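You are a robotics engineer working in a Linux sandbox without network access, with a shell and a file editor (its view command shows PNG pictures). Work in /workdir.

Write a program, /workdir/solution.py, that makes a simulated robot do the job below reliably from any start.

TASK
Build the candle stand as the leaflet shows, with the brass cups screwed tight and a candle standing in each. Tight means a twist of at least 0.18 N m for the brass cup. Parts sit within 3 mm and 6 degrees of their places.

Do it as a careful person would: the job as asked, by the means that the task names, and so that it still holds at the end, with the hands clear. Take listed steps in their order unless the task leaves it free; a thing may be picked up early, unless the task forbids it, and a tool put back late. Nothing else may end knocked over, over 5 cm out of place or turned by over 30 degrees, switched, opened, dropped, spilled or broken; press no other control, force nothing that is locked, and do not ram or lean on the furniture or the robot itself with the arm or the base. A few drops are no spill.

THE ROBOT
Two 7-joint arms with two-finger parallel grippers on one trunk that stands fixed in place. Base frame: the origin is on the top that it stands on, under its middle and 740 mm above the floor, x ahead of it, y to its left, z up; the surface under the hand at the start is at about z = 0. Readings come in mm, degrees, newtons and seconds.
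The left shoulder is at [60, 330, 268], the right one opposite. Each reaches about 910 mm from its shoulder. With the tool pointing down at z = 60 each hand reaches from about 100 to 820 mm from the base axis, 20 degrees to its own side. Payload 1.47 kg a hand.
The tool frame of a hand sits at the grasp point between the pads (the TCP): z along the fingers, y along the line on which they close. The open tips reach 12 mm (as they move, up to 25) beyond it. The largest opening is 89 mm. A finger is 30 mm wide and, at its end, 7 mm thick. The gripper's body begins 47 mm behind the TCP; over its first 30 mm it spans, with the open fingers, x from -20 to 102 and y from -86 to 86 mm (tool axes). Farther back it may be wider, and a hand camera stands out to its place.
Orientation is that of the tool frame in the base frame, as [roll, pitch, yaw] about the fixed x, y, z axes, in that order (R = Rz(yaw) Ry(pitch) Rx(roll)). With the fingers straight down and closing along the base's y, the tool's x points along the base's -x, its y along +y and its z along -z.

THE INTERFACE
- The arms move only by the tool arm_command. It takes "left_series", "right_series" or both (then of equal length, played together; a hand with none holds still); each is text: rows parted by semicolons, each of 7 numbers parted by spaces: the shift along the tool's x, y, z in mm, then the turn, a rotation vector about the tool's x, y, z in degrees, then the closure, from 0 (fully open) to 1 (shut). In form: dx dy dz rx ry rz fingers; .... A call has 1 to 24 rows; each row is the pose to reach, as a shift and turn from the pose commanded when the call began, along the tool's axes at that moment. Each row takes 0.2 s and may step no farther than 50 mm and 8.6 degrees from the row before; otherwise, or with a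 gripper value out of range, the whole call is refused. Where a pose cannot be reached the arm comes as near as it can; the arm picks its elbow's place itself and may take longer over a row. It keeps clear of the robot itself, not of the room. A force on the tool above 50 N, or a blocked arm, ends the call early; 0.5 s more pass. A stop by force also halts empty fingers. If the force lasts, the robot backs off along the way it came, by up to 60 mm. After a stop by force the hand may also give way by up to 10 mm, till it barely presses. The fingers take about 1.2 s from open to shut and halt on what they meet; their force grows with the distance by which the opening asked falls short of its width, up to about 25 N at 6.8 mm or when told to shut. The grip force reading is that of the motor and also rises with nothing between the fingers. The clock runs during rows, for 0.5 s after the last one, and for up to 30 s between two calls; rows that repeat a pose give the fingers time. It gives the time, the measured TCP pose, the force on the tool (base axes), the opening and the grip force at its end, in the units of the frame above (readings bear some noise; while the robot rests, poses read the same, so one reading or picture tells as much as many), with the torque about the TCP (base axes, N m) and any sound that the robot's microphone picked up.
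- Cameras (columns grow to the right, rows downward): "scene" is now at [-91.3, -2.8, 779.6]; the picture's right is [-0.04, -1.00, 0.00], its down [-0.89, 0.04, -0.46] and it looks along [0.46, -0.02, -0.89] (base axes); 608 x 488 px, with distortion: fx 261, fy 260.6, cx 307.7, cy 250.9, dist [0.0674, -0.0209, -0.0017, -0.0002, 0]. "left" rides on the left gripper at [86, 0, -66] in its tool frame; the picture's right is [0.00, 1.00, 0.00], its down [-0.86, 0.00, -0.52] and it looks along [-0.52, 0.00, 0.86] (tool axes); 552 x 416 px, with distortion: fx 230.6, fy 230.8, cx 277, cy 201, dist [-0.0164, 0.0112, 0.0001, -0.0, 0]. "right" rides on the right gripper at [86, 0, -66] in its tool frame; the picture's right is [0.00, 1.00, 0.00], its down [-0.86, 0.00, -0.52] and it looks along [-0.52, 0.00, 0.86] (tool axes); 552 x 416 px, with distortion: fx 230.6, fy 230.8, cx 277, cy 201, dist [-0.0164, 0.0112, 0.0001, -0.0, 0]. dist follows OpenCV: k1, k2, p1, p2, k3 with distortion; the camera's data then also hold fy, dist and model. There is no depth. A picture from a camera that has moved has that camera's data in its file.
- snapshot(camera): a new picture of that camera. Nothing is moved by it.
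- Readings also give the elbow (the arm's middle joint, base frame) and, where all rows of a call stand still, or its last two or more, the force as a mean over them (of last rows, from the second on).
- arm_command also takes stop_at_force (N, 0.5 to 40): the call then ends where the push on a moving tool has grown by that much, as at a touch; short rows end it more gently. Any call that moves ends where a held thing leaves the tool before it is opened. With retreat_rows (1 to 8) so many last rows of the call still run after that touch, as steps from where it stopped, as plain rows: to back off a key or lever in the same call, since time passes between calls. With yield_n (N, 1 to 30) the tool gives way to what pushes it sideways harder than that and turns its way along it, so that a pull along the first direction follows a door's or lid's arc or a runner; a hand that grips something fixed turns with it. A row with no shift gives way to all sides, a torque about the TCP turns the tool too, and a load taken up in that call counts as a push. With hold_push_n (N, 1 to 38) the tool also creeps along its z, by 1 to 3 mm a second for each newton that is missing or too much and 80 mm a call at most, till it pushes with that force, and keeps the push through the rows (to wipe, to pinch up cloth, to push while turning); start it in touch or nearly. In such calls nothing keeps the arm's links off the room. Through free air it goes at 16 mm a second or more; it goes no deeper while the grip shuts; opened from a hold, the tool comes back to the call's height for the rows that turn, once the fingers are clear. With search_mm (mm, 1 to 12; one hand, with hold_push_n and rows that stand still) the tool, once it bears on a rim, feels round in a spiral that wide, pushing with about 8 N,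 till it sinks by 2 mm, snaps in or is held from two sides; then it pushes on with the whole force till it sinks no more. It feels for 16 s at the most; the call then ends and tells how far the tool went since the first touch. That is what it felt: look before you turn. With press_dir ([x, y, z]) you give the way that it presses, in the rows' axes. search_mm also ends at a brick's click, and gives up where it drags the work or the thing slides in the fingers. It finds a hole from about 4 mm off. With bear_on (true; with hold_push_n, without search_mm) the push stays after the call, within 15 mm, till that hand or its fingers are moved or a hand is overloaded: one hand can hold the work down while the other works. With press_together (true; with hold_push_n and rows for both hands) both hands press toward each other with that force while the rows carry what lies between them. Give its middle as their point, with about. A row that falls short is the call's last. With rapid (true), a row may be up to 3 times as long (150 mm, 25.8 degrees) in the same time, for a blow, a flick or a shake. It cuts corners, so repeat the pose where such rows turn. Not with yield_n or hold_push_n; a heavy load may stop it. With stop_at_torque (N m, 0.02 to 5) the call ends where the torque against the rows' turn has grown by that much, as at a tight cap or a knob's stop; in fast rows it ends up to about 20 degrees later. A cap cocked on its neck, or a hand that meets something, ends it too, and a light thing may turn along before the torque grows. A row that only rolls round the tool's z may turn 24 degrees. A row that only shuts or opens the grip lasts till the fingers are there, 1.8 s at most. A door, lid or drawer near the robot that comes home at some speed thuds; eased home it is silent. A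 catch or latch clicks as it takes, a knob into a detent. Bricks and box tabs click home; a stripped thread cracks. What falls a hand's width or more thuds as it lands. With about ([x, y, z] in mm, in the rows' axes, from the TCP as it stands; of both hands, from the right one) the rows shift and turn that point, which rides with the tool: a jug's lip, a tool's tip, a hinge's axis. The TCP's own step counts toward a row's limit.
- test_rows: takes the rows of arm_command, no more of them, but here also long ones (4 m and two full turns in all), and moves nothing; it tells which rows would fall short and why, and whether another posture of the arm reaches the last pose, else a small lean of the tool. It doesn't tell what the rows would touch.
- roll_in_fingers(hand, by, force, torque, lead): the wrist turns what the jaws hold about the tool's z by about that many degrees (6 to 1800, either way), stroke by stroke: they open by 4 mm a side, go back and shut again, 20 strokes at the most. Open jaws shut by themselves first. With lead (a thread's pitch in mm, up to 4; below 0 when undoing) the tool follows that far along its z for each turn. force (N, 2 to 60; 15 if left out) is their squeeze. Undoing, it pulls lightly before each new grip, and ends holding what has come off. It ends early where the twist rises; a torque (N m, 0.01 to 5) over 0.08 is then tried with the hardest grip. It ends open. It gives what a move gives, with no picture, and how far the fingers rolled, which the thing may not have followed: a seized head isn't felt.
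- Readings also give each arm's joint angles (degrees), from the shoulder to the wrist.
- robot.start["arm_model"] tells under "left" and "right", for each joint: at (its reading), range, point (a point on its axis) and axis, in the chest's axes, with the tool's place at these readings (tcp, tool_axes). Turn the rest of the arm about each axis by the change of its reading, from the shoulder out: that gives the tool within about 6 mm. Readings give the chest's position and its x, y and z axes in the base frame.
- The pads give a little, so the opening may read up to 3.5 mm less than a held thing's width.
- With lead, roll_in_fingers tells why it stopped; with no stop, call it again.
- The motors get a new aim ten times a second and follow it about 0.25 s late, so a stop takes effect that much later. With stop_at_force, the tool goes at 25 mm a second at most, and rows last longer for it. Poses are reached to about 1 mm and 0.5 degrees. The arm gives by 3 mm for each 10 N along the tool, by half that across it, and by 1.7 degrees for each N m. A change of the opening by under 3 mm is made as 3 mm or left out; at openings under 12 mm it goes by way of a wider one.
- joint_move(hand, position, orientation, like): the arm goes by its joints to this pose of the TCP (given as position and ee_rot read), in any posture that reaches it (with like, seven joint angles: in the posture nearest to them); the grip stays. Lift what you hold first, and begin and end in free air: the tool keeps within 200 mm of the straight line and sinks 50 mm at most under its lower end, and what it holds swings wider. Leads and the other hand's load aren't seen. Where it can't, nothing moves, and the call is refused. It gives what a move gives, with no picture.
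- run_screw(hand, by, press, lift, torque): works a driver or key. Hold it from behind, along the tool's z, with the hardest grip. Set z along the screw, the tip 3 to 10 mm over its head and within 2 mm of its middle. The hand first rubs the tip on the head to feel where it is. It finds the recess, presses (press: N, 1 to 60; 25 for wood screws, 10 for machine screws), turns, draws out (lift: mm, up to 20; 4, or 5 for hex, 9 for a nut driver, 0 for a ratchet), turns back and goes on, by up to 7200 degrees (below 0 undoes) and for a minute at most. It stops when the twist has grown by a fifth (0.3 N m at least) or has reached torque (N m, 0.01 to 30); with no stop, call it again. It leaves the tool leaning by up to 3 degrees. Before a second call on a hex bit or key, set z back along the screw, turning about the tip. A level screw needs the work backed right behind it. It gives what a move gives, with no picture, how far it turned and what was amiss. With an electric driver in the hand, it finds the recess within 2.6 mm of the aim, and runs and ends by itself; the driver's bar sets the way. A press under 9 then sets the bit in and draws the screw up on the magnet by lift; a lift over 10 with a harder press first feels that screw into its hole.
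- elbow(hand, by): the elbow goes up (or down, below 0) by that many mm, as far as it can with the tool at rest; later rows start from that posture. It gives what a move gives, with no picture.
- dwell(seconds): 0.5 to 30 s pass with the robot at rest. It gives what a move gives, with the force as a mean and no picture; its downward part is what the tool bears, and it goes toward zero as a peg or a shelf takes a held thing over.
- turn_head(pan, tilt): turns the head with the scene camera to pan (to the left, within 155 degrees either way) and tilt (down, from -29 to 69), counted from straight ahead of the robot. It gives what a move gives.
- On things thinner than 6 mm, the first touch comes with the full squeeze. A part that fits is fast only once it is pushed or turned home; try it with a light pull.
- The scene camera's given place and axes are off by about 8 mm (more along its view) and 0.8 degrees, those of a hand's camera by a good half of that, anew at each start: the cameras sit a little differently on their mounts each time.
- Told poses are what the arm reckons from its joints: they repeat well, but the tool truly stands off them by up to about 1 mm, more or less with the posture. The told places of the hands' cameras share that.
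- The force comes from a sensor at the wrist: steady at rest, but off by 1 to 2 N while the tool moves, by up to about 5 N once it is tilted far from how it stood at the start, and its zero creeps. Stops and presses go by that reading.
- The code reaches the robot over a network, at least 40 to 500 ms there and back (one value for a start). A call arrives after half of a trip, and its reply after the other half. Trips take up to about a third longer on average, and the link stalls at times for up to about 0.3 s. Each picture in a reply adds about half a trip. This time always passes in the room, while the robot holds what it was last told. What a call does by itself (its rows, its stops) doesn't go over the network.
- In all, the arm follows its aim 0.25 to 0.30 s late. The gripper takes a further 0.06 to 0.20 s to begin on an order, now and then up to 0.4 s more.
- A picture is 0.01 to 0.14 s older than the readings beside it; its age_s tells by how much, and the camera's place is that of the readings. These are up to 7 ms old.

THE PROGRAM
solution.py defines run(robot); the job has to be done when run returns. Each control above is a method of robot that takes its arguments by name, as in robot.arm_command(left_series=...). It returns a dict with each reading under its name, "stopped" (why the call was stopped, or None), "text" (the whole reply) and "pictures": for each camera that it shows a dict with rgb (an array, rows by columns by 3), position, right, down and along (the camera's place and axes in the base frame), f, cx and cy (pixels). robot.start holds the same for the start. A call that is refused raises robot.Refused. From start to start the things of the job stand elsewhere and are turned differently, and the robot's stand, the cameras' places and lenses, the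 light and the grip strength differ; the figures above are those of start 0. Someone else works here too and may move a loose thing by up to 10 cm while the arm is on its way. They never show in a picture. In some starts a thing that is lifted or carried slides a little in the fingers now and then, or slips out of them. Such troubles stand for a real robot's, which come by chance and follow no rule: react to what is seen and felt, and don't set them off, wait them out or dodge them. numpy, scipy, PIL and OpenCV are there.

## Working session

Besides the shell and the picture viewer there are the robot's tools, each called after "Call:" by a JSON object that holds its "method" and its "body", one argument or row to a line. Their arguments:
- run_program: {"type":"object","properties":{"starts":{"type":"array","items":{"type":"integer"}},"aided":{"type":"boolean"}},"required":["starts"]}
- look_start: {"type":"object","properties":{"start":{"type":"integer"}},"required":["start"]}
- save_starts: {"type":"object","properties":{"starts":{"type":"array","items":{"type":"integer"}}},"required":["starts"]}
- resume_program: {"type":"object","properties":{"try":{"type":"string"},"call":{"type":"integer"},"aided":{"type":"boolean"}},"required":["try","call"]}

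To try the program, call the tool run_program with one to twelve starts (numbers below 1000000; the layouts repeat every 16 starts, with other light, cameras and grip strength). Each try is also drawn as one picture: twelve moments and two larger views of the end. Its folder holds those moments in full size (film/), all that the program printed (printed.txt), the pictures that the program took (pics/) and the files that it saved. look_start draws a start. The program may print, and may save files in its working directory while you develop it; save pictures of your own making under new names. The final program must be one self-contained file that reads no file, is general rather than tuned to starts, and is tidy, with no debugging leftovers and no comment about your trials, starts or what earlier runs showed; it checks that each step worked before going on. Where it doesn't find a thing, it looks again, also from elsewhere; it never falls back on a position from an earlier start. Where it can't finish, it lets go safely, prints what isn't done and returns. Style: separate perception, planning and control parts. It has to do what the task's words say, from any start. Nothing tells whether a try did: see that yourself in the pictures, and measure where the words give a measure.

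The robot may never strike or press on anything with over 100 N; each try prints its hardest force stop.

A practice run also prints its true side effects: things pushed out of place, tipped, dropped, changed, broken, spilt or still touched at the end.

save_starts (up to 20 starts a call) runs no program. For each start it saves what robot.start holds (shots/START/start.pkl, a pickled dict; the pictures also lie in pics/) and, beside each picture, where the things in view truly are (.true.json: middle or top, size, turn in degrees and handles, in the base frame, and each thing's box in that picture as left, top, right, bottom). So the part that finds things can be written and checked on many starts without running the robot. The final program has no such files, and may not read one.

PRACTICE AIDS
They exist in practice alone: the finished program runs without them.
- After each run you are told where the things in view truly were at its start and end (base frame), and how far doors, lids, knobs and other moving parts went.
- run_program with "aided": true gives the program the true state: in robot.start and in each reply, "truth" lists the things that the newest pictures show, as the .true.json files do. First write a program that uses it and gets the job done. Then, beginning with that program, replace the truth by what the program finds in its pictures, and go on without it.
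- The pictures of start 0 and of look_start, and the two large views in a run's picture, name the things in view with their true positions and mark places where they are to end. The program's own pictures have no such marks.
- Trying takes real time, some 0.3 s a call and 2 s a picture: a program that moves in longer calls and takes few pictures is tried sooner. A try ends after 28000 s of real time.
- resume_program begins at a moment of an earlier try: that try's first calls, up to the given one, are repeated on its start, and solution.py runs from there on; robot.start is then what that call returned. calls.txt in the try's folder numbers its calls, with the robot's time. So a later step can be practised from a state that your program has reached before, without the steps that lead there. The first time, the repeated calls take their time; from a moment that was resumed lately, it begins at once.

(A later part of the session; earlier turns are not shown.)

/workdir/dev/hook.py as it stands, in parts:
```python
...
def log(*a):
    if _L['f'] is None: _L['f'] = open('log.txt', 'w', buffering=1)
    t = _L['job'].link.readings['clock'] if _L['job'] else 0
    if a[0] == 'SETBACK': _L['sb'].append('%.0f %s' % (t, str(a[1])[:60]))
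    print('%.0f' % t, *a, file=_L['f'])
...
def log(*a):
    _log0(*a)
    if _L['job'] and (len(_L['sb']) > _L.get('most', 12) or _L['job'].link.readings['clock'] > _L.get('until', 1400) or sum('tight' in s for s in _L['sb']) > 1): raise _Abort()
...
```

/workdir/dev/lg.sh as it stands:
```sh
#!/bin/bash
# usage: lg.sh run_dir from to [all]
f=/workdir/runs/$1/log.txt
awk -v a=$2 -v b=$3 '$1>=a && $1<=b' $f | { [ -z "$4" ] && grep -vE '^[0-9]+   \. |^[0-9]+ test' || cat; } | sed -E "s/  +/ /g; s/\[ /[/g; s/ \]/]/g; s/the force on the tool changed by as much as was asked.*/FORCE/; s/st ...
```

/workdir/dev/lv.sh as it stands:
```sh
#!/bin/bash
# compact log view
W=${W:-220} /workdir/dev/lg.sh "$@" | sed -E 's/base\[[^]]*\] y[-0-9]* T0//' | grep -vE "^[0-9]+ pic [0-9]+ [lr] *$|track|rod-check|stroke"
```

```bash
cd /workdir; cp dev/final_018.py solution.py; W=230 dev/lv.sh 019_start79 352 385 all | head -40; echo ...; W=230 dev/lv.sh 019_start79 590 612 all; echo; W=200 dev/lv.sh 019_start78 0 900 | grep -E "FETCH|LEVEL|SEATED" | cut -c1-100 | head -34
```

```text
352 . 227 joint r [315.9, -123.5, 230.2] w 28.1 F [0.8, 0.2, -1.0] q [39 -28 0 143 0 65 -6] 
352 test every row is in reach
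352 pic 65 r  knob[316, -126, 54] y-29 T0 ball[316, -126, 89] y19 T0 cup[317, -124, 207] y59 T0
352 held cup [1.2 -0.3 21.8] [2. -0.3 -2.3] pitch 0.1/0.3 q 0.94 at [316.6 -122.4 208.4] w 28.1 28.1
354 . 229 arm_c r [316.3, -125.1, 181.5] w 28.1 F [0.7, -0.1, -1.0] q [39 -25 0 149 0 56 -7] 
354 pic 66 r  knob[316, -126, 54] y-29 T0 ball[316, -126, 89] y19 T0 cup[316, -125, 158] y59 T0
354 held cup [0.8 -0.8 21.7] [-0.4 -0.5 -0.] pitch 0.3/0.4 q 0.98 at [316.2 -123.8 159.8] w 28.1 28.1
355 . 231 arm_c r [316.4, -125.6, 159.1] w 28.1 F [0.6, -0.2, -1.0] q [39 -23 0 151 0 51 -7] {force: 3}
358 . 232 arm_c r [316.2, -126.0, 152.3] w 28.1 F [0.5, -0.1, 0.1] q [39 -22 0 152 0 50 -7] {force: 3} row 9: FORCE
358 caught at 3.4
361 . 233 arm_c r [316.1, -126.0, 152.3] w 28.1 F [1.4, 0.1, 0.3] q [39 -22 0 152 0 50 -7] {hold_push_n: 3, yield_n: 2}
361 caught at 3.4
364 . 234 arm_c r [316.5, -126.3, 152.4] w 28.1 F [-6.0, -0.1, 10.1] q [39 -22 0 152 0 50 -8] {hold_push_n: 3, yield_n: 2}
364 engage 3.3
365 . 235 arm_c r [316.0, -127.0, 152.3] w 28.1 F [0.2, 3.0, -4.2] q [38 -22 0 152 0 50 -7] 
365 SETBACK the right hand did not get through (None)
366 . 236 arm_c r [316.4, -127.3, 221.5] w 28.1 F [0.5, 0.0, -1.3] q [38 -28 0 144 0 63 -7] 
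366 pic 67 r  knob[316, -127, 54] y-29 T0 ball[316, -128, 89] y19 T0 cup[317, -128, 198] y60 T0
366 held cup [1.3 -0.6 21.7] [-2.7 0.3 3.3] pitch 0.4/0.3 q 0.97 at [316.9 -126. 199.8] w 28.1 28.1
370 . 238 joint r [444.4, -84.1, 229.9] w 28.1 F [0.5, -0.1, -1.4] q [33 -2 -1 120 0 63 2] 
370 test every row is in reach
376 . 239 arm_c r [445.3, -83.4, 113.7] w 28.1 F [0.5, 0.0, -1.0] q [33 7 0 129 0 44 2] {force: 6}
377 . 240 arm_c r [445.7, -83.3, 103.8] w 28.1 F [0.6, 0.0, -0.9] q [33 8 0 130 0 42 2] {force: 6}
382 . 241 arm_c r [445.7, -83.2, 50.7] w 28.1 F [0.5, -0.2, 0.1] q [32 15 0 131 0 34 2] {force: 4} row 19: FORCE
383 . 242 arm_c r [445.7, -83.2, 50.7] w 44.4 F [0.6, 0.1, 0.0] q [32 15 0 131 0 34 2] 
384 . 243 arm_c r [444.7, -83.3, 103.7] w 44.4 F [0.6, -0.1, -0.6] q [32 8 0 130 0 42 2] 
...
591 . 370 arm_c r [313.2, 63.9, 157.8] w 28.8 F [0.7, 0.1, -0.9] q [47 5 10 124 -1 52 -1] {force: 3}
593 . 371 arm_c r [313.1, 64.8, 152.5] w 28.8 F [-0.4, 1.5, -0.8] q [47 5 10 124 -1 51 -1] {force: 3} row 7: FORCE
593 caught at 3.1
596 . 372 arm_c r [313.1, 64.9, 152.5] w 28.8 F [1.2, 0.3, 0.0] q [47 5 10 124 -1 51 -1] {hold_push_n: 3, yield_n: 2}
596 caught at 3.1
600 . 373 arm_c r [311.0, 65.0, 152.4] w 28.8 F [-3.3, -1.3, 5.7] q [47 5 10 124 -1 51 -1] {hold_push_n: 3, yield_n: 2}
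600 engage 3.2
601 . 374 arm_c r [311.4, 64.5, 154.3] w 28.8 F [-0.7, 1.4, -1.0] q [47 5 10 124 -1 51 -2] 
601 SETBACK the right hand did not get through (None)
602 . 375 arm_c r [313.0, 63.1, 221.9] w 28.8 F [0.5, 0.1, -1.3] q [46 0 11 118 0 62 -2] 
602 SETBACK the right hand did not get through (None)
602 pic 89 r  ball[312, 66, 89] y-95 T0 knob[313, 65, 54] y128 T0 cup[314, 64, 198] y-87 T0
602 held cup [2.4 -0.7 21.3] [-2.8 -0.5 2.9] pitch 0.2/0.6 q 0.88 at [313.5 65.5 200.6] w 28.8 28.8
605 . 377 joint r [483.8, -82.5, 230.2] w 28.8 F [0.8, 0.1, -1.3] q [32 4 -2 111 0 65 0] 
605 test every row is in reach
612 . 378 arm_c r [484.4, -83.8, 113.7] w 28.8 F [0.4, 0.1, -1.3] q [31 13 -1 121 1 47 0] {force: 6}

72 LEVEL [182.1 -31.5 32.2] [230.1 -31.5 37.] right
94 FETCH knob [399.7 307.8 26.2] tilt 0 left cost 1.4 lean 0 pitch 0 [0. 0. 9.6] 
142 SEATED knob on the outer rod -0.0
144 FETCH knob [534. 120.8 25.8] tilt 0 left cost 3.1 lean 0 pitch 0 [0. 0. 9.6] 
188 SEATED knob on the outer rod -0.1
190 FETCH knob [86.4 120.5 16.9] tilt 0 left cost 7.1 lean 7 pitch 7 [-1.1 0. 11.7] 
229 SEATED knob on the middle rod 0.1
229 FETCH ball [353.3 -125.5 26.3] tilt 0 left cost 0.2 lean 0 pitch 0 [0. 0. 9.7] 
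269 SEATED ball on the outer rod -0.3
271 FETCH ball [333.7 69.6 26.6] tilt 0 left cost 0.8 lean 0 pitch 0 [0. 0. 9.7] 
312 SEATED ball on the outer rod -0.6
315 FETCH disc [326.5 170.5 19.1] tilt 0 right cost 1.4 lean 0 pitch 0 [0. 0. 15.7] 
358 SEATED disc on the middle rod -0.0
358 FETCH ball [435.2 -346.7 26.5] tilt 0 right cost 2.2 lean 0 pitch 0 [0. 0. 9.7] 
404 SEATED ball on the middle rod -0.8
404 FETCH disc [305.7 -18.1 18.8] tilt 0 right cost 4.4 lean 7 pitch 7 [-0. 0. 17.7] 
440 SEATED disc on the middle rod 0.1
440 FETCH cup [493. -2.7 27.6] tilt 0 left cost 0.9 lean 0 pitch 0 [0. 0. 22.6] 
553 SEATED cup on the outer rod 0.0
555 FETCH cup [396.7 -47.1 27.1] tilt 0 right cost 1.0 lean 0 pitch 0 [0. 0. 22.6] 
656 SEATED cup on the outer rod -0.1
658 FETCH cup [536.7 -68.6 27.6] tilt 0 right cost 1.8 lean 0 pitch 0 [0. 0. 22.6] 
760 SEATED cup on the middle rod 0.2
762 FETCH candle [508.3 -257.4 67.7] tilt 0 right cost 0.8 lean 0 pitch 0 [0. 0. 35.9] 
806 SEATED candle on the outer rod -3.9
806 FETCH candle [508.1 -377.1 67.8] tilt 0 right cost 0.8 lean 0 pitch 0 [0. 0. 35.9] 
849 SEATED candle on the outer rod -2.5
849 FETCH candle [508.3 -317.2 67.7] tilt 0 right cost 0.4 lean 0 pitch 0 [0. 0. 35.9] 
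890 SEATED candle on the middle rod -3.3
```

```bash
cd /workdir; python3 - <<'EOF'
import glob,re,collections,numpy as np
seq=collections.defaultdict(list)
for f in sorted(glob.glob('runs/01[2-9]_start*/log.txt')):
    kind=None; cur=[]
    for l in open(f):
        m=re.search(r'^\d+ held (\w+)',l)
        if m: kind=m[1]
        m=re.search(r'^\d+ caught at (\S+)',l)
        if m: cur.append(float(m[1]))
        m=re.search(r'^\d+ engage (\S+)',l)
        if m: seq[kind].append((f[5:16],cur+[float(m[1])])); cur=[]
for k,v in seq.items():
    direct=np.array([s[0] for _,s in v if len(s)==1])
    print(k,len(v),'direct: min %.1f pct'%direct.min(),np.percentile(direct,[2,10,50,90,100]).round(1))
    c=[s for _,s in v if len(s)>1]
    if k=='cup': print([(r,s) for r,s in v if len(s)>1]); print(np.sort(direct)[:25])
    else: print('  caught first',np.sort([s[0] for s in c])[[0,1,2,-8,-7,-6,-5,-4,-3,-2,-1]] if len(c)>10 else c, len(c)); print('  unresolved',[s for s in c if s[-1]<(9 if k=='candle' else 3.5)][:30])
EOF
```

```text
knob 180 direct: min 4.8 pct [4.8 5.  5.4 5.8 6.1]
  caught first [-1.7 -1.5 -0.8  1.5  1.6  1.6  1.9  2.   2.5  2.5  2.9] 70
  unresolved [[-0.6, -0.3, 0.4], [-0.5, -0.6, -0.3], [1.0, 1.1, 1.0], [1.1, 1.4, 1.6], [1.3, 1.4, 1.4], [0.4, 0.3, 0.5], [0.4, 0.2, 0.7], [0.2, 0.3, 0.3], [0.3, -0.1, 0.2], [0.1, 0.0, 2.6], [-0.5, -0.5, -0.8], [-1.7, -1.8, -1.4]]
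ball 174 direct: min 4.7 pct [4.9 5.2 5.5 5.9 6.2]
  caught first [-2.5 -2.3 -2.3  2.3  2.4  2.4  2.4  2.6  2.8  2.9  3.3] 50
  unresolved [[-1.2, -1.2, -1.3], [-1.3, -1.1, -1.3], [-1.5, -1.5, -1.6], [-0.5, -0.6, -0.0], [-0.8, -0.8, -0.5], [-1.3, -1.2, 1.5], [-1.3, -1.3, -0.7], [-0.8, -0.7, -0.7], [-0.8, -0.8, -0.6], [-0.6, -0.6, -0.8], [-0.7, -0.7, -0.8], [-2.3, -2.3, -2.3], [-2.5, -2.5, -2.1], [-2.3, -2.2, -2.1]]
disc 116 direct: min 3.7 pct [4.7 5.1 5.4 5.9 6.8]
  caught first [-1.7 -1.5 -1.4  0.7  0.8  0.8  1.   1.6  1.8  2.   3. ] 37
  unresolved [[0.1, 0.1, 0.1], [-0.2, -0.2, 3.0], [-0.2, 0.1, 0.2], [-0.2, -0.3, -0.3], [-0.3, -0.2, -0.6], [-0.3, -0.2, -0.3], [-1.5, -1.5, -1.4], [0.4, 0.4, 0.2], [-0.5, 0.2, 0.2], [-0.6, -0.6, -0.5], [-0.5, -0.5, -0.4]]
cup 162 direct: min 3.6 pct [3.6 3.8 4.7 5.5 6.7]
[('012_start0/', [1.1, 6.9]), ('012_start0/', [-0.6, -0.5, 5.0]), ('012_start13', [0.1, 2.7, 5.5]), ('012_start13', [0.6, 5.3]), ('012_start14', [0.5, 4.3]), ('012_start14', [0.7, 5.1]), ('012_start14', [-0.7, 3.6]), ('012_start15', [0.4, 5.7]), ('012_start15', [-0.5, -0.4, 5.3]), ('012_start15', [0.2, 5.4]), ('012_start3/', [0.1, 4.1]), ('012_start3/', [0.1, 5.2]), ('012_start3/', [0.2, 4.8]), ('012_start9/', [0.2, 0.3, 5.5]), ('012_start9/', [-0.6, 4.1]), ('013_start17', [-0.1, 4.8]), ('013_start17', [-0.5, -0.5, 5.3]), ('013_start17', [-0.8, 5.1]), ('013_start20', [0.0, 5.0]), ('013_start20', [-1.4, 4.3]), ('013_start20', [-0.9, 3.7]), ('013_start20', [-0.4, -0.4, 5.5]), ('013_start22', [-0.6, -0.6, 5.2]), ('013_start24', [0.3, 5.0]), ('013_start24', [0.2, 5.5]), ('013_start26', [0.4, 4.9]), ('013_start27', [-0.3, 5.1]), ('013_start27', [-0.4, 5.2]), ('013_start27', [-0.6, 4.1]), ('013_start28', [0.7, 5.5]), ('013_start28', [1.0, 5.8]), ('013_start28', [0.8, 5.7]),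 ('013_start41', [-0.1, 2.5, 5.7]), ('013_start41', [0.7, 5.3]), ('014_start18', [-0.0, 5.2]), ('014_start18', [0.1, -0.1, 5.8]), ('014_start18', [0.2, 5.4]), ('014_start21', [0.1, 5.1]), ('014_start21', [0.1, 5.8]), ('014_start21', [0.9, 5.3]), ('014_start23', [-0.1, 4.7]), ('014_start23', [-0.2, 3.0, 5.1]), ('014_start23', [0.5, 6.3]), ('014_start29', [-0.1, 4.9]), ('014_start29', [0.5, 4.9]), ('014_start32', [-0.3, 5.3]), ('014_start32', [-0.4, 5.1]), ('014_start32', [0.3, 5.1]), ('014_start33', [0.7, 5.5]), ('014_start33', [-0.1, 5.5]), ('014_start33', [0.2, 5.1]), ('014_start35', [1.1, 1.0, 6.5]), ('014_start35', [0.7, 5.8]), ('014_start35', [-0.6, 4.2]), ('014_start38', [0.4, 0.4, 6.0]), ('014_start38', [-0.8, 4.7]), ('014_start38', [-0.4, 4.6]), ('014_start46', [0.2, 5.5]), ('014_start46', [-0.6, 5.1]), ('014_start47', [-0.1, 5.1]), ('014_start47', [0.5, 5.2]), ('014_start47', [-0.2, 5.2]), ('016_start21', [-0.5, -0.4, 5.2]), ('016_start48', [0.1, -0.2, 5.5]), ('016_start48', [0.2, 5.2]), ('016_start49', [1.7, 1.7, 1.5]), ('016_start49', [1.3, 1.7, 1.6]), ('016_start49', [1.4, 1.4, 1.5]), ('016_start49', [0.2, 4.9]), ('016_start49', [-1.7, 4.0]), ('016_start50', [-0.6, 4.7]), ('016_start50', [0.2, 4.7]), ('016_start52', [1.0, 5.4]), ('016_start52', [0.0, 4.9]), ('016_start52', [0.7, 5.0]), ('016_start54', [0.3, 5.4]), ('016_start54', [0.3, 5.6]), ('016_start54', [0.5, 4.7]), ('016_start55', [-0.3, 4.2]), ('016_start55', [0.3, 4.9]), ('016_start56', [0.1, 2.4, 5.9]), ('016_start56', [0.5, 5.5]), ('016_start58', [0.0, 0.0, 5.1]), ('016_start58', [0.6, 5.5]), ('016_start58', [0.8, 5.4]), ('016_start60', [0.6, 5.5]), ('016_start60', [0.9, 5.1]), ('016_start60', [0.4, 5.1]), ('017_start64', [1.0, 5.8]), ('017_start64', [0.3, 0.3, 5.7]), ('017_start64', [-0.9, 4.9]), ('017_start65',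 [0.1, 5.6]), ('017_start65', [0.2, 5.5]), ('017_start66', [-0.2, 4.7]), ('017_start67', [0.2, 4.8]), ('017_start68', [-0.7, 4.0]), ('017_start68', [-0.7, -0.7, 5.0]), ('017_start69', [0.4, 5.1]), ('017_start69', [-0.2, 4.0]), ('017_start70', [0.6, 5.1]), ('017_start70', [0.1, 5.5]), ('017_start71', [-0.4, 4.3]), ('017_start71', [-0.8, 4.9]), ('017_start72', [-0.7, 4.9]), ('017_start72', [0.0, 5.3]), ('017_start73', [0.2, 0.3, 3.4]), ('017_start73', [-0.3, -0.4, 5.0]), ('017_start73', [-0.9, -0.9, 4.8]), ('017_start73', [-0.2, 1.5, 5.8]), ('017_start74', [-0.4, 5.1]), ('017_start74', [0.4, 4.9]), ('017_start74', [-0.5, 5.3]), ('017_start75', [-0.9, 3.4, 4.5]), ('017_start75', [1.8, 6.0]), ('019_start78', [-0.2, 4.7]), ('019_start78', [0.3, 5.2]), ('019_start78', [-0.9, 4.6]), ('019_start79', [3.4, 3.4, 3.3]), ('019_start79', [3.4, 3.4, 3.2]), ('019_start79', [-2.5, -2.2, 2.8]), ('019_start79', [-1.8, 3.3, 3.4]), ('019_start79', [3.1, 3.1, 3.2]), ('019_start79', [3.0, 3.0, 3.2]), ('019_start79', [3.4, 3.4, 3.1]), ('019_start79', [3.1, 3.2, 3.3]), ('019_start79', [1.9, 3.0, 3.0]), ('019_start79', [-1.3, 3.5]), ('019_start87', [-0.7, 4.9])]
[3.6 3.6 3.7 3.8 3.9 4.  4.1 4.2 4.2 4.3 4.3 4.4 4.4 4.5 4.5 4.6 4.6 4.8
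 4.9 4.9 4.9 4.9 5.  5.  5.1]
candle 144 direct: min 4.2 pct [ 4.4  5.5 10.7 11.4 11.8]
  caught first [1.2 1.4 1.5 4.7 5.2 5.3 5.4 6.  6.8 7.1 8.2] 18
  unresolved [[1.5, 1.5, 1.3], [1.4, 1.4, 1.3], [1.2, 1.3, 1.3]]
```

```bash
cd /workdir; python3 - <<'EOF'
import glob,re,collections,numpy as np
num=lambda s:np.array([float(x) for x in s.split()])
rows=collections.defaultdict(list)
for f in sorted(glob.glob('runs/01[2-9]_start*/log.txt')):
    tot=None
    for l in open(f):
        if ' FETCH ' in l: tot=np.zeros(3); first=True; qs=[]
        m=re.search(r'^\d+ held (\w+) \[([^]]*)\] \[([^]]*)\].* q ([\d.]+)',l)
        if m and tot is not None:
            kind=m[1]; qs.append(float(m[4]))
            if float(m[4])>0.45: tot=tot+num(m[3])
        m=re.search(r'^\d+ (caught at|engage) (\S+)',l)
        if m and tot is not None:
            d=float(m[2]); 
            if kind=='cup': rows[kind].append((f[5:16],tot.round(1),round(d-(5.2 if d>2.6 else 0),1),qs))
            elif m[1]!='engage': rows[kind].append((f[5:16],tot.round(1),d,qs))
            tot=None
for k,v in rows.items():
    still=np.array([r[2] for r in v if abs(r[1][2])<0.8]); print(k,len(v),'unchanged z: bias sd %.2f mean %.2f min %.1f max %.1f'%(still.std(),still.mean(),still.min(),still.max()))
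    for r in v:
        if abs(r[1][2])>=0.8 and k in('cup',): print('  ',*r)
EOF
```

```text
knob 59 unchanged z: bias sd 0.66 mean 0.58 min -1.7 max 2.5
cup 156 unchanged z: bias sd 0.53 mean -0.05 min -1.5 max 1.0
   012_start0/ [-1.4  0.6  1.4] 1.1 [0.87, 0.87]
   012_start13 [ 0.9  0.4 -1.8] -1.4 [0.86, 0.92]
   013_start41 [-0.1  0.5 -0.8] -0.1 [0.8, 0.79]
   014_start23 [-0.6  0.3  1.3] 0.5 [0.89, 0.92]
   014_start35 [-1.6 -0.1  1.3] 1.1 [0.88, 0.87]
   014_start38 [ 0.   0.2 -1. ] -0.8 [0.84, 0.8]
   016_start21 [ 1.1  0.6 -1.1] -1.1 [0.84, 0.86]
   016_start49 [-2.2  0.4  1.9] 1.7 [0.94, 0.93]
   016_start49 [ 1.  -0.4 -1.5] -1.7 [0.79, 0.82]
   016_start54 [ 0.4  0.7 -0.8] 0.5 [0.76, 0.77]
   016_start55 [ 0.6 -0.1 -1.3] -0.3 [0.86, 0.79]
   017_start64 [-0.3  0.7  1. ] 1.0 [0.89, 0.83]
   017_start67 [-0.3 -0.1  2. ] -0.6 [0.89, 0.87]
   017_start70 [-1.5  0.5  1. ] 0.1 [0.83, 0.84]
   017_start70 [-0.5  0.7 -0.9] -0.9 [0.86, 0.85]
   017_start71 [ 1.   0.  -1.2] -0.4 [0.91, 0.88]
   017_start71 [ 1.5  0.1 -1.4] -1.3 [0.77, 0.87]
   017_start73 [-2.   0.2  1.3] 0.2 [0.96, 0.94]
   017_start75 [ 0.6 -0.7 -1.5] -1.2 [0.9, 0.99]
   017_start75 [-0.5  0.2  1.1] 1.8 [0.82, 0.84]
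   019_start79 [ 1.6 -0.8 -2.3] -1.8 [0.94, 0.98]
   019_start79 [ 1.4 -0.9 -2.1] -1.8 [0.98, 0.98]
   019_start79 [ 1.  -0.5 -2.1] -1.8 [0.95, 0.98]
   019_start79 [ 0.8 -0.9 -1.6] -1.6 [0.93, 0.99]
   019_start79 [ 2.3 -0.3 -1.8] -2.1 [0.87, 0.88]
   019_start79 [ 2.  -0.6 -2.1] -2.2 [0.84, 0.87]
   019_start79 [ 2.1 -0.6 -1.7] -1.8 [0.84, 0.82]
   019_start79 [ 2.4 -0.5 -2. ] -2.1 [0.84, 0.84]
   019_start79 [ 3.1 -0.4 -2.1] 1.9 [0.84, 0.84]
   019_start79 [ 0.3 -0.8 -1.9] -1.6 [0.84, 0.79]
   019_start79 [ 1.2 -0.8 -1.9] -1.3 [0.95, 0.96]
   019_start87 [ 1.4 -0.2 -1.1] -1.0 [0.88, 0.87]
ball 38 unchanged z: bias sd 0.88 mean 0.55 min -2.3 max 1.6
disc 31 unchanged z: bias sd 0.86 mean 0.16 min -0.7 max 3.0
candle 15 unchanged z: bias sd 1.89 mean 4.92 min 1.5 max 8.2
```

```bash
cd /workdir; cmp solution.py dev/final_018.py && echo same; diff -r src src_018 && echo srcsame; wc -l solution.py src/*; ls runs | tail -5
```

```text
same
srcsame
  2386 solution.py
   195 src/a_common.py
   220 src/b_vision.py
   389 src/c_detect.py
   263 src/d_world.py
   644 src/e_plan.py
   135 src/f_control.py
   565 src/g_job.py
  4797 total
018_start86
018_start87
019_start78
019_start79
019_start87
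```

```bash
cd /workdir; cat src/g_job.py
```

```text
# ======================================================================================
# The job
# ======================================================================================

TIGHT = 0.24    # N m, the least twist that is taken as tight; the task asks for 0.18
FIRM = 0.30     # N m, the twist that is aimed for


@dataclass
class Load:
    """A part in a hand."""
    side: str
    kind: str
    grip: Pose
    width: float


class Job:
    def __init__(self, robot):
        self.link = Link(robot)
        self.hands = {side: Hand(self.link, side) for side in ('right', 'left')}
        self.arms = {side: Arm(side, robot.start) for side in self.hands}
        self.cameras = {side: Camera() for side in self.hands}
        self.world = World()
        self.load = None
        self.last_side = 'right'
        self.barred = {side: [] for side in self.hands}

    # ---- Getting about

    def obstacles(self, side, **but):
        idle = other_side(side)
        return obstacles_of(self.world, self.arms[idle].balls(self.hands[idle].posture[None], whole=True)[0], **but)

    def carried(self, side):
        return self.load if self.load and self.load.side == side else None

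    def load_balls(self, side):
        load = self.carried(side)
        return load and part_balls(load.kind, load.grip)

    def rise(self, side):
        """Takes a hand up to cruising height, at first by the way that leads out from between things."""
        hand, load = self.hands[side], self.carried(side)
        height = self.obstacles(side).top + 20 + (hang_of(load.kind) if load else 20)
        if hand.aim.p[2] < height - 30:
            out = way_in(hand.aim) + (off_body(load.kind, hand.aim.apply(load.grip.p)) if load else 0)
            if np.linalg.norm(out[:2]) > 3:
                hand.move(hand.aim.shifted(out))
        if hand.aim.p[2] < height - 5:
            hand.move(hand.aim.shifted(Z * (height - hand.aim.p[2])))

    def travel(self, side, pose, posture):
        """Swings an arm to a pose by a free way; tells whether there was one."""
        arm, hand, refused = self.arms[side], self.hands[side], []
        self.last_side = side
        while np.abs(hand.posture - posture).max() > 6 or np.linalg.norm(hand.aim.p - pose.p) > 0.1:
            way = route(arm, hand.posture, posture, self.obstacles(side), hand.opening, self.load_balls(side), refused)
            if way is None or len(refused) > 2:
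                return False
            try:
                for leg, q in enumerate(way, 1):
                    hand.swing(pose if leg == len(way) else arm.pose(q), q)
                break
            except Refusal:
                log('REFUSED', q)  #DEV
                refused.append((hand.posture, q))
        return True

    def rest_posture(self, side, rest):
        return self.arms[side].posture(hand_pose(side, *RESTS[rest]))

    def resting_arm(self, side, rest):
        return self.arms[side].balls(self.rest_posture(side, rest)[None], whole=True)[0]

    def rest(self, side, rest=0):
        if not self.travel(side, hand_pose(side, *RESTS[rest]), self.rest_posture(side, rest)):
            raise Setback(f'the {side} arm has no free way to its resting place')

    def go_to_first(self, side, dives):
        """Goes to the hover of the first of these dives that the arm can make."""
        for dive in dives[:5]:
            if self.travel(side, dive.hover, dive.posture) and self.hands[side].can_reach([dive.near, dive.goal]):
                return dive
        return None

    # ---- Looking

    def snapshot(self, side):
        shot, load = self.hands[side].snapshot(), self.carried(side)
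        if load:
            shot.load = clouds_of(load.kind, shot.tool @ load.grip)
        return shot

    def look(self, side, subject=None):
        return self.cameras[side].develop(self.snapshot(side), subject)

    def look_round(self, lookouts):
        """Pictures from each hand at these lookouts, raised where something is in the way."""
        shots = {side: [] for side in self.hands}
        order = sorted(self.hands, key=lambda side: np.linalg.norm(self.hands[side].pose.p - ARM_FEET[side]))
        self.rest(order[0])
        for side in reversed(order):
            arm, hand, obstacles, load = self.arms[side], self.hands[side], self.obstacles(side), self.load_balls(side)
            for lookout in lookouts:
                for lift in (0, 60, 120):
                    pose = hand_pose(side, *lookout).shifted(Z * lift)
                    posture = arm.posture(pose)
                    if (posture is not None and arm.gap(posture[None], obstacles, hand.opening, load)[0] > 15
                            and self.travel(side, pose, posture)):
                        shots[side].append(self.snapshot(side))
                        break
            self.rest(side)
        return shots

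    def survey(self):
        """Finds everything on the table anew; looks from further places if something is missing."""
        world, shots = self.world, {side: [] for side in self.hands}
        for side, hand in self.hands.items():
            if hand.closure > 0 and not self.carried(side):
                hand.open_to(FULL_OPENING)
        for lookouts in (LOOKOUTS, OTHER_LOOKOUTS):
            for side, taken in self.look_round(lookouts).items():
                shots[side] += taken
            if world.room is None and not self.learn_room(shots):
                continue
            views = [self.cameras[side].develop(shot) for side in shots for shot in shots[side]]
            if world.find_stand(views):
                if not self.load:
                    world.rider = world.height_on_rod(views, world.next_seat)
                world.find_loose(views)
                log_world(world)  #DEV
                if not world.missing():
                    return
        if world.stand is None:
            raise Setback('the stand was not found', survey=True)

    def learn_room(self, shots):
        """Calibrates the cameras and finds the board and the walls; tells whether that worked."""
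        def views():
            return [self.cameras[side].develop(shot) for side in shots for shot in shots[side]]

        for side, camera in self.cameras.items():
            camera.balance(shots[side])
        board = find_board(views())
        if board is None or not all([camera.calibrate(shots[side], board) for side, camera in self.cameras.items()]):
            return False
        log('mounts', *[c.mount for c in self.cameras.values()])  #DEV
        self.world.board = find_board(views())
        self.world.room = find_room(views(), self.world.board)
        return True

    def check_load(self):
        """Makes sure that the part is still in the fingers."""
        load = self.load
        if abs(self.hands[load.side].opening - load.width) > 0.45 * load.width:
            self.hold(None)
            raise Setback(f'the {load.kind} slipped out of the fingers')

    def look_at_load(self):
        """Finds how the part lies in the fingers; returns the view of what is behind it."""
        load, hand = self.load, self.hands[self.load.side]
        self.check_load()
        view = self.cameras[load.side].develop(hand.snapshot(), hand.pose.p)
        grip, quality = find_held(view, hand.pose, load.kind, load.grip)
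        log('held', load.kind, grip.p, grip.p - load.grip.p, 'pitch %.1f/%.1f q %.2f' % (pitch_of(load.grip), pitch_of(grip), quality), 'at', hand.pose.apply(grip.p), 'w', hand.opening, load.width)  #DEV
        if quality > 0.45:
            load.grip = grip
        return view.without(clouds_of(load.kind, hand.pose @ load.grip))

    def look_at_part(self, fetch, goal, reach):
        """Checks that a part and its surroundings are as planned for; returns the dive to this goal, made to fit."""
        world, side, part, hand = self.world, fetch.side, fetch.part, self.hands[fetch.side]
        before, view = part.pose, self.look(side, part.pose.p)
        there = world.refit(view, part, reach)
        if not there:
            world.forget(part)
        world.notice(view.without(ROBOT_CLOUDS))
        if not there:
            raise Setback(f'the {part.kind} is not where it was')
        now = Pose(part.pose.p, before.R) if fetch.grasp.rough else part.pose
        width = np.ptp(part.pose.apply(SHAPES[part.kind].cloud) @ goal.R[:, 1])
        if (fetch.grasp.rough and width > fetch.grasp.width + 8) or angle_between(now.axis, before.axis) > 15:
            raise Setback(f'the {part.kind} does not lie as it seemed to')
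        goal = off_ground(world.ground, now @ before.inverse() @ goal, fetch.grasp.width)
        dive, = plan_dives(self.arms[side], [goal], way_to(part.kind, goal), self.obstacles(side, but_part=part),
                           hand.opening, hang_of(part.kind), hand.posture, fetch.margin - 2)
        if dive is None:
            raise Setback(f'something is in the way of the {part.kind}')
        return dive

    def check_stand(self, views, rod):
        if not self.world.track_stand(views, rod):
            raise Setback('the stand is not where it was', survey=True)

    def look_at_rod(self, side, seat):
        """Finds whether a part is on the rod of this seat, and how high."""
        world = self.world
        view = self.look(side, world.seat_pose(seat).p)
        self.check_stand([view], seat.rod)
        world.rider = world.height_on_rod([view], seat)

    # ---- Fetching

    def hold(self, load):
        self.load, self.world.in_hand = load, load is not None

    def choose_fetch(self, seat):
        world = self.world
        for margin, rest in itertools.product(MARGINS, range(len(RESTS))):
            plans = []
            for side, arm in self.arms.items():
                plans += [plan_fetch(arm, world, part, seat, self.resting_arm(other_side(side), rest), rest,
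                                     self.hands[side].posture, self.barred[side], margin)
                          for part in world.loose if part.kind == seat.kind]
            if any(plans):
                return min(filter(None, plans), key=lambda plan: plan.cost + 3 * (1 - plan.part.quality))
        self.barred = {side: [] for side in self.hands}
        raise Setback(f'no {seat.kind} was found that a hand can take', survey=True)

    def take(self, fetch):
        """Picks a loose part up and lifts it."""
        side, part, grasp, hand = fetch.side, fetch.part, fetch.grasp, self.hands[fetch.side]
        log('FETCH', part.kind, part.pose.p, 'tilt %.0f' % part.pose.tilt, side, 'cost %.1f lean %.0f pitch %.0f' % (fetch.cost, angle_between(grasp.tool.axis, -Z), pitch_of(grasp.grip)), grasp.grip.p, "rough" * grasp.rough)  #DEV
        self.rest(other_side(side), fetch.rest)
        hand.open_to(grasp.opening)
        if not self.go_to_first(side, [fetch.dive]):
            self.barred[side].append(grasp.tool)
            raise Setback(f'the {side} hand cannot get at the {part.kind} that way')
        dive = self.look_at_part(fetch, grasp.tool, 15)
        hand.move(dive.near)
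        dive = self.look_at_part(fetch, dive.goal, 6)
        try:
            if np.linalg.norm(dive.near.p - hand.aim.p) > 2:
                hand.move(dive.near)
            hand.move(dive.goal, step=5, stop_at_force=6)
            hand.shut()
            if not grasp.holds(hand.opening):
                hand.open_to(grasp.opening)
                raise Setback(f'the fingers did not close properly on the {part.kind}')
        except Setback:
            self.barred[side].append(grasp.tool)
            self.world.forget(part)
            raise
        self.world.loose.remove(part)
        self.hold(Load(side, part.kind, gripped(hand.pose, part, grasp), hand.opening))
        aside = off_body(part.kind, part.pose.p)
        hand.move(dive.near.shifted(aside), step=14)
        hand.move(dive.hover.shifted(aside))
        self.check_load()

    def set_down(self):
        """Puts the part in the hand down on a free place of the board."""
        load, world = self.load, self.world
        side, hand = load.side, self.hands[load.side]
        self.look_at_load()
        self.rise(side)
        arm, obstacles = self.arms[side], self.obstacles(side)
        dives = plan_set_down(arm, world, load.kind, load.grip, load.width, obstacles, hand.posture)
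        dives = by_ease_of_retaking(arm, world, load.kind, load.grip, dives, obstacles, hand.posture)
        dive = self.go_to_first(side, dives)
        if dive is None:
            raise Setback(f'there is no place to put the {load.kind} down')
        hand.move(dive.near, step=5, stop_at_force=6)
        self.check_load()
        hand.glide(dive.goal.shifted(Z * -0.5), step=3, stop_at_force=4)
        part = hand.pose @ load.grip
        hand.open_to(load.width + 16)
        self.hold(None)
        R = swing(Z, part.axis) if part.tilt > 15 else np.eye(3)
        world.loose.append(Sighting(load.kind, world.board.resting(SHAPES[load.kind], part.p, R), 0.9))
        hand.move(dive.near, step=14)
        hand.move(dive.hover)

    def carry_to(self, seat):
        """Brings a part over its seat, by way of the board if it cannot be taken with a fitting grip."""
        for _ in range(4):
            if not self.load:
                self.take(self.choose_fetch(seat))
            load, side = self.load, self.load.side
            dives = plan_seating(self.arms[side], self.world, seat, load.grip, load.width,
                                 self.obstacles(side, but_rod=seat.rod), self.hands[side].posture)
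            if self.go_to_first(side, dives):
                return
            self.set_down()
        raise Setback(f'no grip was found with which to seat the {seat.kind}')

    # ---- Seating

    def depth_on(self, seat):
        """How far the part in the hand is down on its rod or in its cup; below 0 while it is above."""
        home = self.world.seat_pose(seat)
        return seat.entry - float((self.hands[self.load.side].pose.apply(self.load.grip.p) - home.p) @ home.axis)

    def tool_at(self, seat, depth):
        """The pose in which the hand holds its part in line with a seat, at this depth."""
        home = self.world.seat_pose(seat)
        return aligned(self.hands[self.load.side].aim, self.load.grip, home.apply(Z * (seat.entry - depth)), home.axis)

    def sight(self, seat, views):
        """Measures the part in the hand and its rod in one more picture; the way down was planned for its grip."""
        planned = self.load.grip
        views.append(self.look_at_load())
        self.check_stand(views[-2:], seat.rod)
        if angle_between(self.load.grip.axis, planned.axis) > 10 or not can_seat(seat.kind, self.load.grip):
            raise Setback(f'the {seat.kind} has turned in the fingers')

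    def is_on(self, seat):
        """Whether a picture shows that the part in the hand went onto its rod or into its cup, and not past it."""
        load, grip = self.load, self.load.grip
        self.check_stand([self.look_at_load()], seat.rod)
        off = self.world.seat_pose(seat).local(self.hands[load.side].pose.apply(load.grip.p))[:2]
        log('off', off)  #DEV
        load.grip = grip if seat.kind == 'candle' else load.grip
        return np.linalg.norm(off) < 8

    def engage(self, seat):
        """Gets the part started on its rod or in its cup, feeling for the way in if it catches.

        The camera is least sure along its own heading, so the later attempts aim a little to either side of that.
        """
        load, hand, views = self.load, self.hands[self.load.side], []
        self.sight(seat, views)
        for aside in (0, 0, 2.5, -2.5):
            hand.move(self.tool_at(seat, -LOOK_GAP))
            self.sight(seat, views)
            load.grip = load.grip.shifted(np.cross(Y, load.grip.axis) * aside)
            if not hand.glide(self.tool_at(seat, -3), step=5, stop_at_force=3):
                hand.glide(self.tool_at(seat, seat.started + 2), step=1, stop_at_force=3)
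            for radius, rows in ((1.2, 12), (2.3, 14)):
                if self.depth_on(seat) < seat.started:
                    log('caught at %.1f' % self.depth_on(seat))  #DEV
                    hand.stir(-self.world.stand.axis, radius, rows)
            depth = self.depth_on(seat)
            log('engage %.1f' % depth)  #DEV
            if depth >= seat.started and self.is_on(seat) and (seat.kind == 'cup' or self.lower(seat)):
                return
            self.check_load()
            if depth < seat.started and not -1.5 < depth < 2.5:
                load.grip = touched(load.grip, self.world.stand.axis @ hand.pose.R, depth)
            hand.move(hand.aim.shifted(self.world.stand.axis * (self.depth_on(seat) + 6)), step=6)
            views = []
        self.set_down()
        raise Setback(f'the {seat} did not go on')

    def lower(self, seat):
        """Slides the part down as far as the hand can go with it; tells whether it is far enough on to be let go."""
        load, hand, down = self.load, self.hands[self.load.side], -self.world.stand.axis
        goal, bead = seat.entry - release_height(seat, load.grip, load.width), seat.kind in BEADS
        for force in (4, 4, 7, 7):
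            stopped = hand.glide(hand.aim.shifted(down * (goal - self.depth_on(seat))), step=4 if bead else 2,
                                 stop_at_force=force, yield_n=2)
            rest = goal - self.depth_on(seat)
            log('lower: rest %.1f of %.1f' % (rest, goal), bool(stopped))  #DEV
            if rest < 10:
                return True
            if stopped:
                hand.stir(down, 0.7, 6)
        return self.depth_on(seat) > 20

    def regrip(self, seat):
        """Takes hold of the part that is on its rod but not yet home."""
        world, hold = self.world, HOLDS[seat.kind][0]
        grip = pad_grips(hold, 0.0)[0][1].inverse()
        plans = [(dive.cost, side, dive) for side, arm in self.arms.items()
                 for dive in plan_seating(arm, world, seat, grip, hold.width,
                                          obstacles_of(world, self.resting_arm(other_side(side), 0), but_rod=seat.rod),
                                          self.hands[side].posture)[:3]]
        for _, side, dive in sorted(plans, key=lambda plan: plan[0]):
            self.rest(other_side(side))
            if self.go_to_first(side, [dive]):
                break
        else:
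            raise Setback(f'no hand can get at the {seat}')
        hand = self.hands[side]
        hand.open_to(hold.width + 18)
        self.look_at_rod(side, seat)
        if world.rider is None:
            raise Setback(f'there is no {seat}')
        home = world.seat_pose(seat)
        height = max(world.rider + 2, release_height(seat, grip, hold.width))
        hand.move(aligned(hand.aim, grip, home.apply(Z * (seat.entry + LOOK_GAP)), home.axis))
        hand.move(aligned(hand.aim, grip, home.apply(Z * height), home.axis), step=5, stop_at_force=6)
        hand.shut()
        if abs(hand.opening - hold.width + 1) > 4:
            raise Setback(f'the fingers did not close properly on the {seat}')
        self.hold(Load(side, seat.kind, grip.shifted(Z * (height - world.rider)), hand.opening))
        world.rider = None

    def screw(self, side, seat):
        """Runs the cup in the hand down its thread, stroke by stroke, and tightens it."""
        hand, wide = self.hands[side], HOLDS['cup'][0].width + 9
        back, forth = plan_stroke(self.arms[side], hand.posture, self.obstacles(side, but_rod=seat.rod), wide)
        if back + forth < 60:
            raise Setback('there is no room to turn the cup')
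        level, at, snug = hand.aim.p - hand.aim.axis * 1.5, 0.0, False
        hand.run([np.r_[Z * 1.0, 0, 0, 0]])
        for _ in range(int(2500 / (back + forth)) + 2):
            if forth - at > 5:
                angle, snug = hand.roll(forth - at, THREAD_PITCH * (forth - at) / 360, stop_at_torque=0.1)
                at += angle
            log('stroke at %.0f' % at, 'z %.1f' % hand.pose.p[2], hand.reading('ft_force'), hand.reading('torque'), hand.opening, hand.posture.round(), snug and snug[:70])  #DEV
            hand.open_to(wide)
            start = float(np.clip(at, -back, forth - 60)) if snug else -back
            hand.roll(start - at, (level - hand.aim.p) @ hand.aim.axis)
            at, zero = start, hand.twist()
            hand.shut()
            if snug:
                angle, twist = self.tighten(hand, zero)
                at += angle
                if twist >= TIGHT:
                    print(f'The {seat} was tightened with {twist:.2f} N m.')
                    return
        raise Setback('the cup does not come tight')

    @staticmethod
    def tighten(hand, zero):
        """Turns a snug cup on in small steps, pressing the stand down; returns the angle and the greatest twist."""
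        angle, most, spare = hand.roll(2, 4.0)[0], 0.0, 4
        while True:
            most = max(most, hand.twist() - zero)
            spare -= most >= TIGHT
            log('tighten %.0f %.3f' % (angle, hand.twist() - zero), hand.reading('ft_force'), 'lag %.1f' % turn_vector(hand.pose.R.T @ hand.aim.R)[2])  #DEV
            if most >= FIRM or spare == 0 or angle > 42:
                return angle, most
            angle += hand.roll(3 if most < 0.2 else 2, 0.15)[0]

    def mount(self, seat):
        """Puts a part in its place on the stand and checks that it is there."""
        world = self.world
        if not self.load and world.rider is None:
            self.level_stand()
        if world.rider is not None and abs(world.rider) < seat.tolerance and seat.kind != 'cup':
            return world.seat_next()
        if world.rider is None:
            self.carry_to(seat)
            self.engage(seat)
        else:
            self.regrip(seat)
            if seat.kind != 'cup':
                self.lower(seat)
        load, side, hand = self.load, self.load.side, self.hands[self.load.side]
        self.hold(None)
        world.rider = 0.0
        if seat.kind == 'cup':
            self.screw(side, seat)
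        hand.open_to(load.width + 14)
        axis = world.stand.axis
        top = world.seat_pose(seat).apply(Z * (seat.entry + SHAPES[seat.kind].height / 2))
        hand.move(hand.aim.shifted(axis * max(0.0, (top - hand.aim.p) @ axis + 35)))
        self.look_at_rod(side, seat)
        if world.rider is None or abs(world.rider) >= seat.tolerance:
            raise Setback(f'the {seat} is not in its place')
        log('SEATED', seat, '%.1f' % world.rider)  #DEV
        self.rise(side)
        world.seat_next()

    def level_stand(self):
        """If the stand hangs over the board's edge, lifts it by its middle rod and sets it flat on the board."""
        world = self.world
        if stands_firmly(world) or any(seat.rod == 1 and seat.head > 60 for seat in world.seated):
            return
        sides = sorted(self.hands, key=lambda side: np.linalg.norm(world.stand.p - ARM_FEET[side]))
        for place, side in itertools.product(level_places(world), sides):
            hand = self.hands[side]
            dives = plan_stand_move(self.arms[side], world, place, self.obstacles(side, but_stand=True), hand.posture)
            if dives:
                self.rest(other_side(side))
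            if dives and self.go_to_first(side, dives[:1]):
                break
        else:
            return
        log('LEVEL', world.stand.p, place.p, side)  #DEV
        grip = world.stand.inverse() @ dives[0].goal
        hand.open_to(36)
        self.check_stand([self.look(side)], 1)
        hand.move(world.stand @ grip.shifted(Z * APPROACH))
        hand.move(world.stand @ grip, step=5, stop_at_force=6)
        hand.shut()
        held = Pose([*world.stand.p[:2], place.p[2] + 16], swing(world.stand.axis, Z) @ world.stand.R)
        try:
            if not 4 < hand.opening < 10:
                raise Setback('the fingers did not close on the middle rod', survey=True)
            hand.move(held @ grip, step=4)
            hand.move((place @ grip).shifted(Z * 16), step=8)
        finally:
            hand.glide(hand.aim.shifted(Z * -24), step=2.5, stop_at_force=9)
            world.stand = Pose([*(hand.pose @ grip.inverse()).p[:2], place.p[2]], place.R)
            hand.open_to(36)
        hand.move(hand.aim.shifted(Z * 110))
        self.check_stand([self.look(side)], 1)

    # ---- The whole

    def recover(self, setback):
        """Raises the hand and brings the picture of the table up to date."""
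        world, side = self.world, self.last_side
        hand = self.hands[side]
        if self.load and hand.opening < 0.55 * self.load.width:
            self.hold(None)
        if not self.load and hand.closure == 1:
            hand.open_to(max(hand.opening + 14, 50))
        self.rise(side)
        if world.stand and world.missing() and not setback.survey:
            view = self.look(side)
            if not self.load:
                world.rider = world.height_on_rod([view], world.next_seat)
            world.notice(view)
        if setback.survey or world.stand is None or world.missing():
            self.survey()

    def persist(self, step, *arguments, patience=16):
        """Runs a step until it works; tells whether it did. Looking all over the table uses patience up faster."""
        setback = None
        while patience > 0:
            try:
                if setback:
                    self.recover(setback)
                step(*arguments)
                return True
            except Setback as trouble:
                log('SETBACK', trouble)  #DEV
                setback = trouble
            patience -= 3 if setback.survey else 1
        print(f'Giving up: {setback}.')
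        return False

    def build(self):
        if self.persist(self.survey, patience=8):
            while self.world.next_seat and self.persist(self.mount, self.world.next_seat):
                pass

    def let_go(self):
        """Puts down what is still held, on the spot if need be, and takes the hands clear."""
        if self.load:
            side, hand = self.load.side, self.hands[self.load.side]
            try:
                self.set_down()
            except Setback:
                hand.glide(hand.aim.shifted(Z * (BOARD_TOP - hand.aim.p[2])), step=5, stop_at_force=4)
                self.hold(None)
        for side in sorted(self.hands, key=lambda side: side != self.last_side):
            hand = self.hands[side]
            try:
                if hand.closure == 1:
                    hand.open_to(hand.opening + 14)
                self.rise(side)
                self.rest(side)
            except Setback as trouble:
                print(f'Not done: clearing the hands, as {trouble}.')

    def report(self):
        undone = [f'Not done: the {seat}.' for seat in self.world.seats if seat not in self.world.seated]
        print('\n'.join(undone) or 'The candle stand is built.')


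def run(robot):
    job = Job(robot)
    log_begin(job)  #DEV
    job.build()
    job.let_go()
    job.report()
    log_end(job)  #DEV
```

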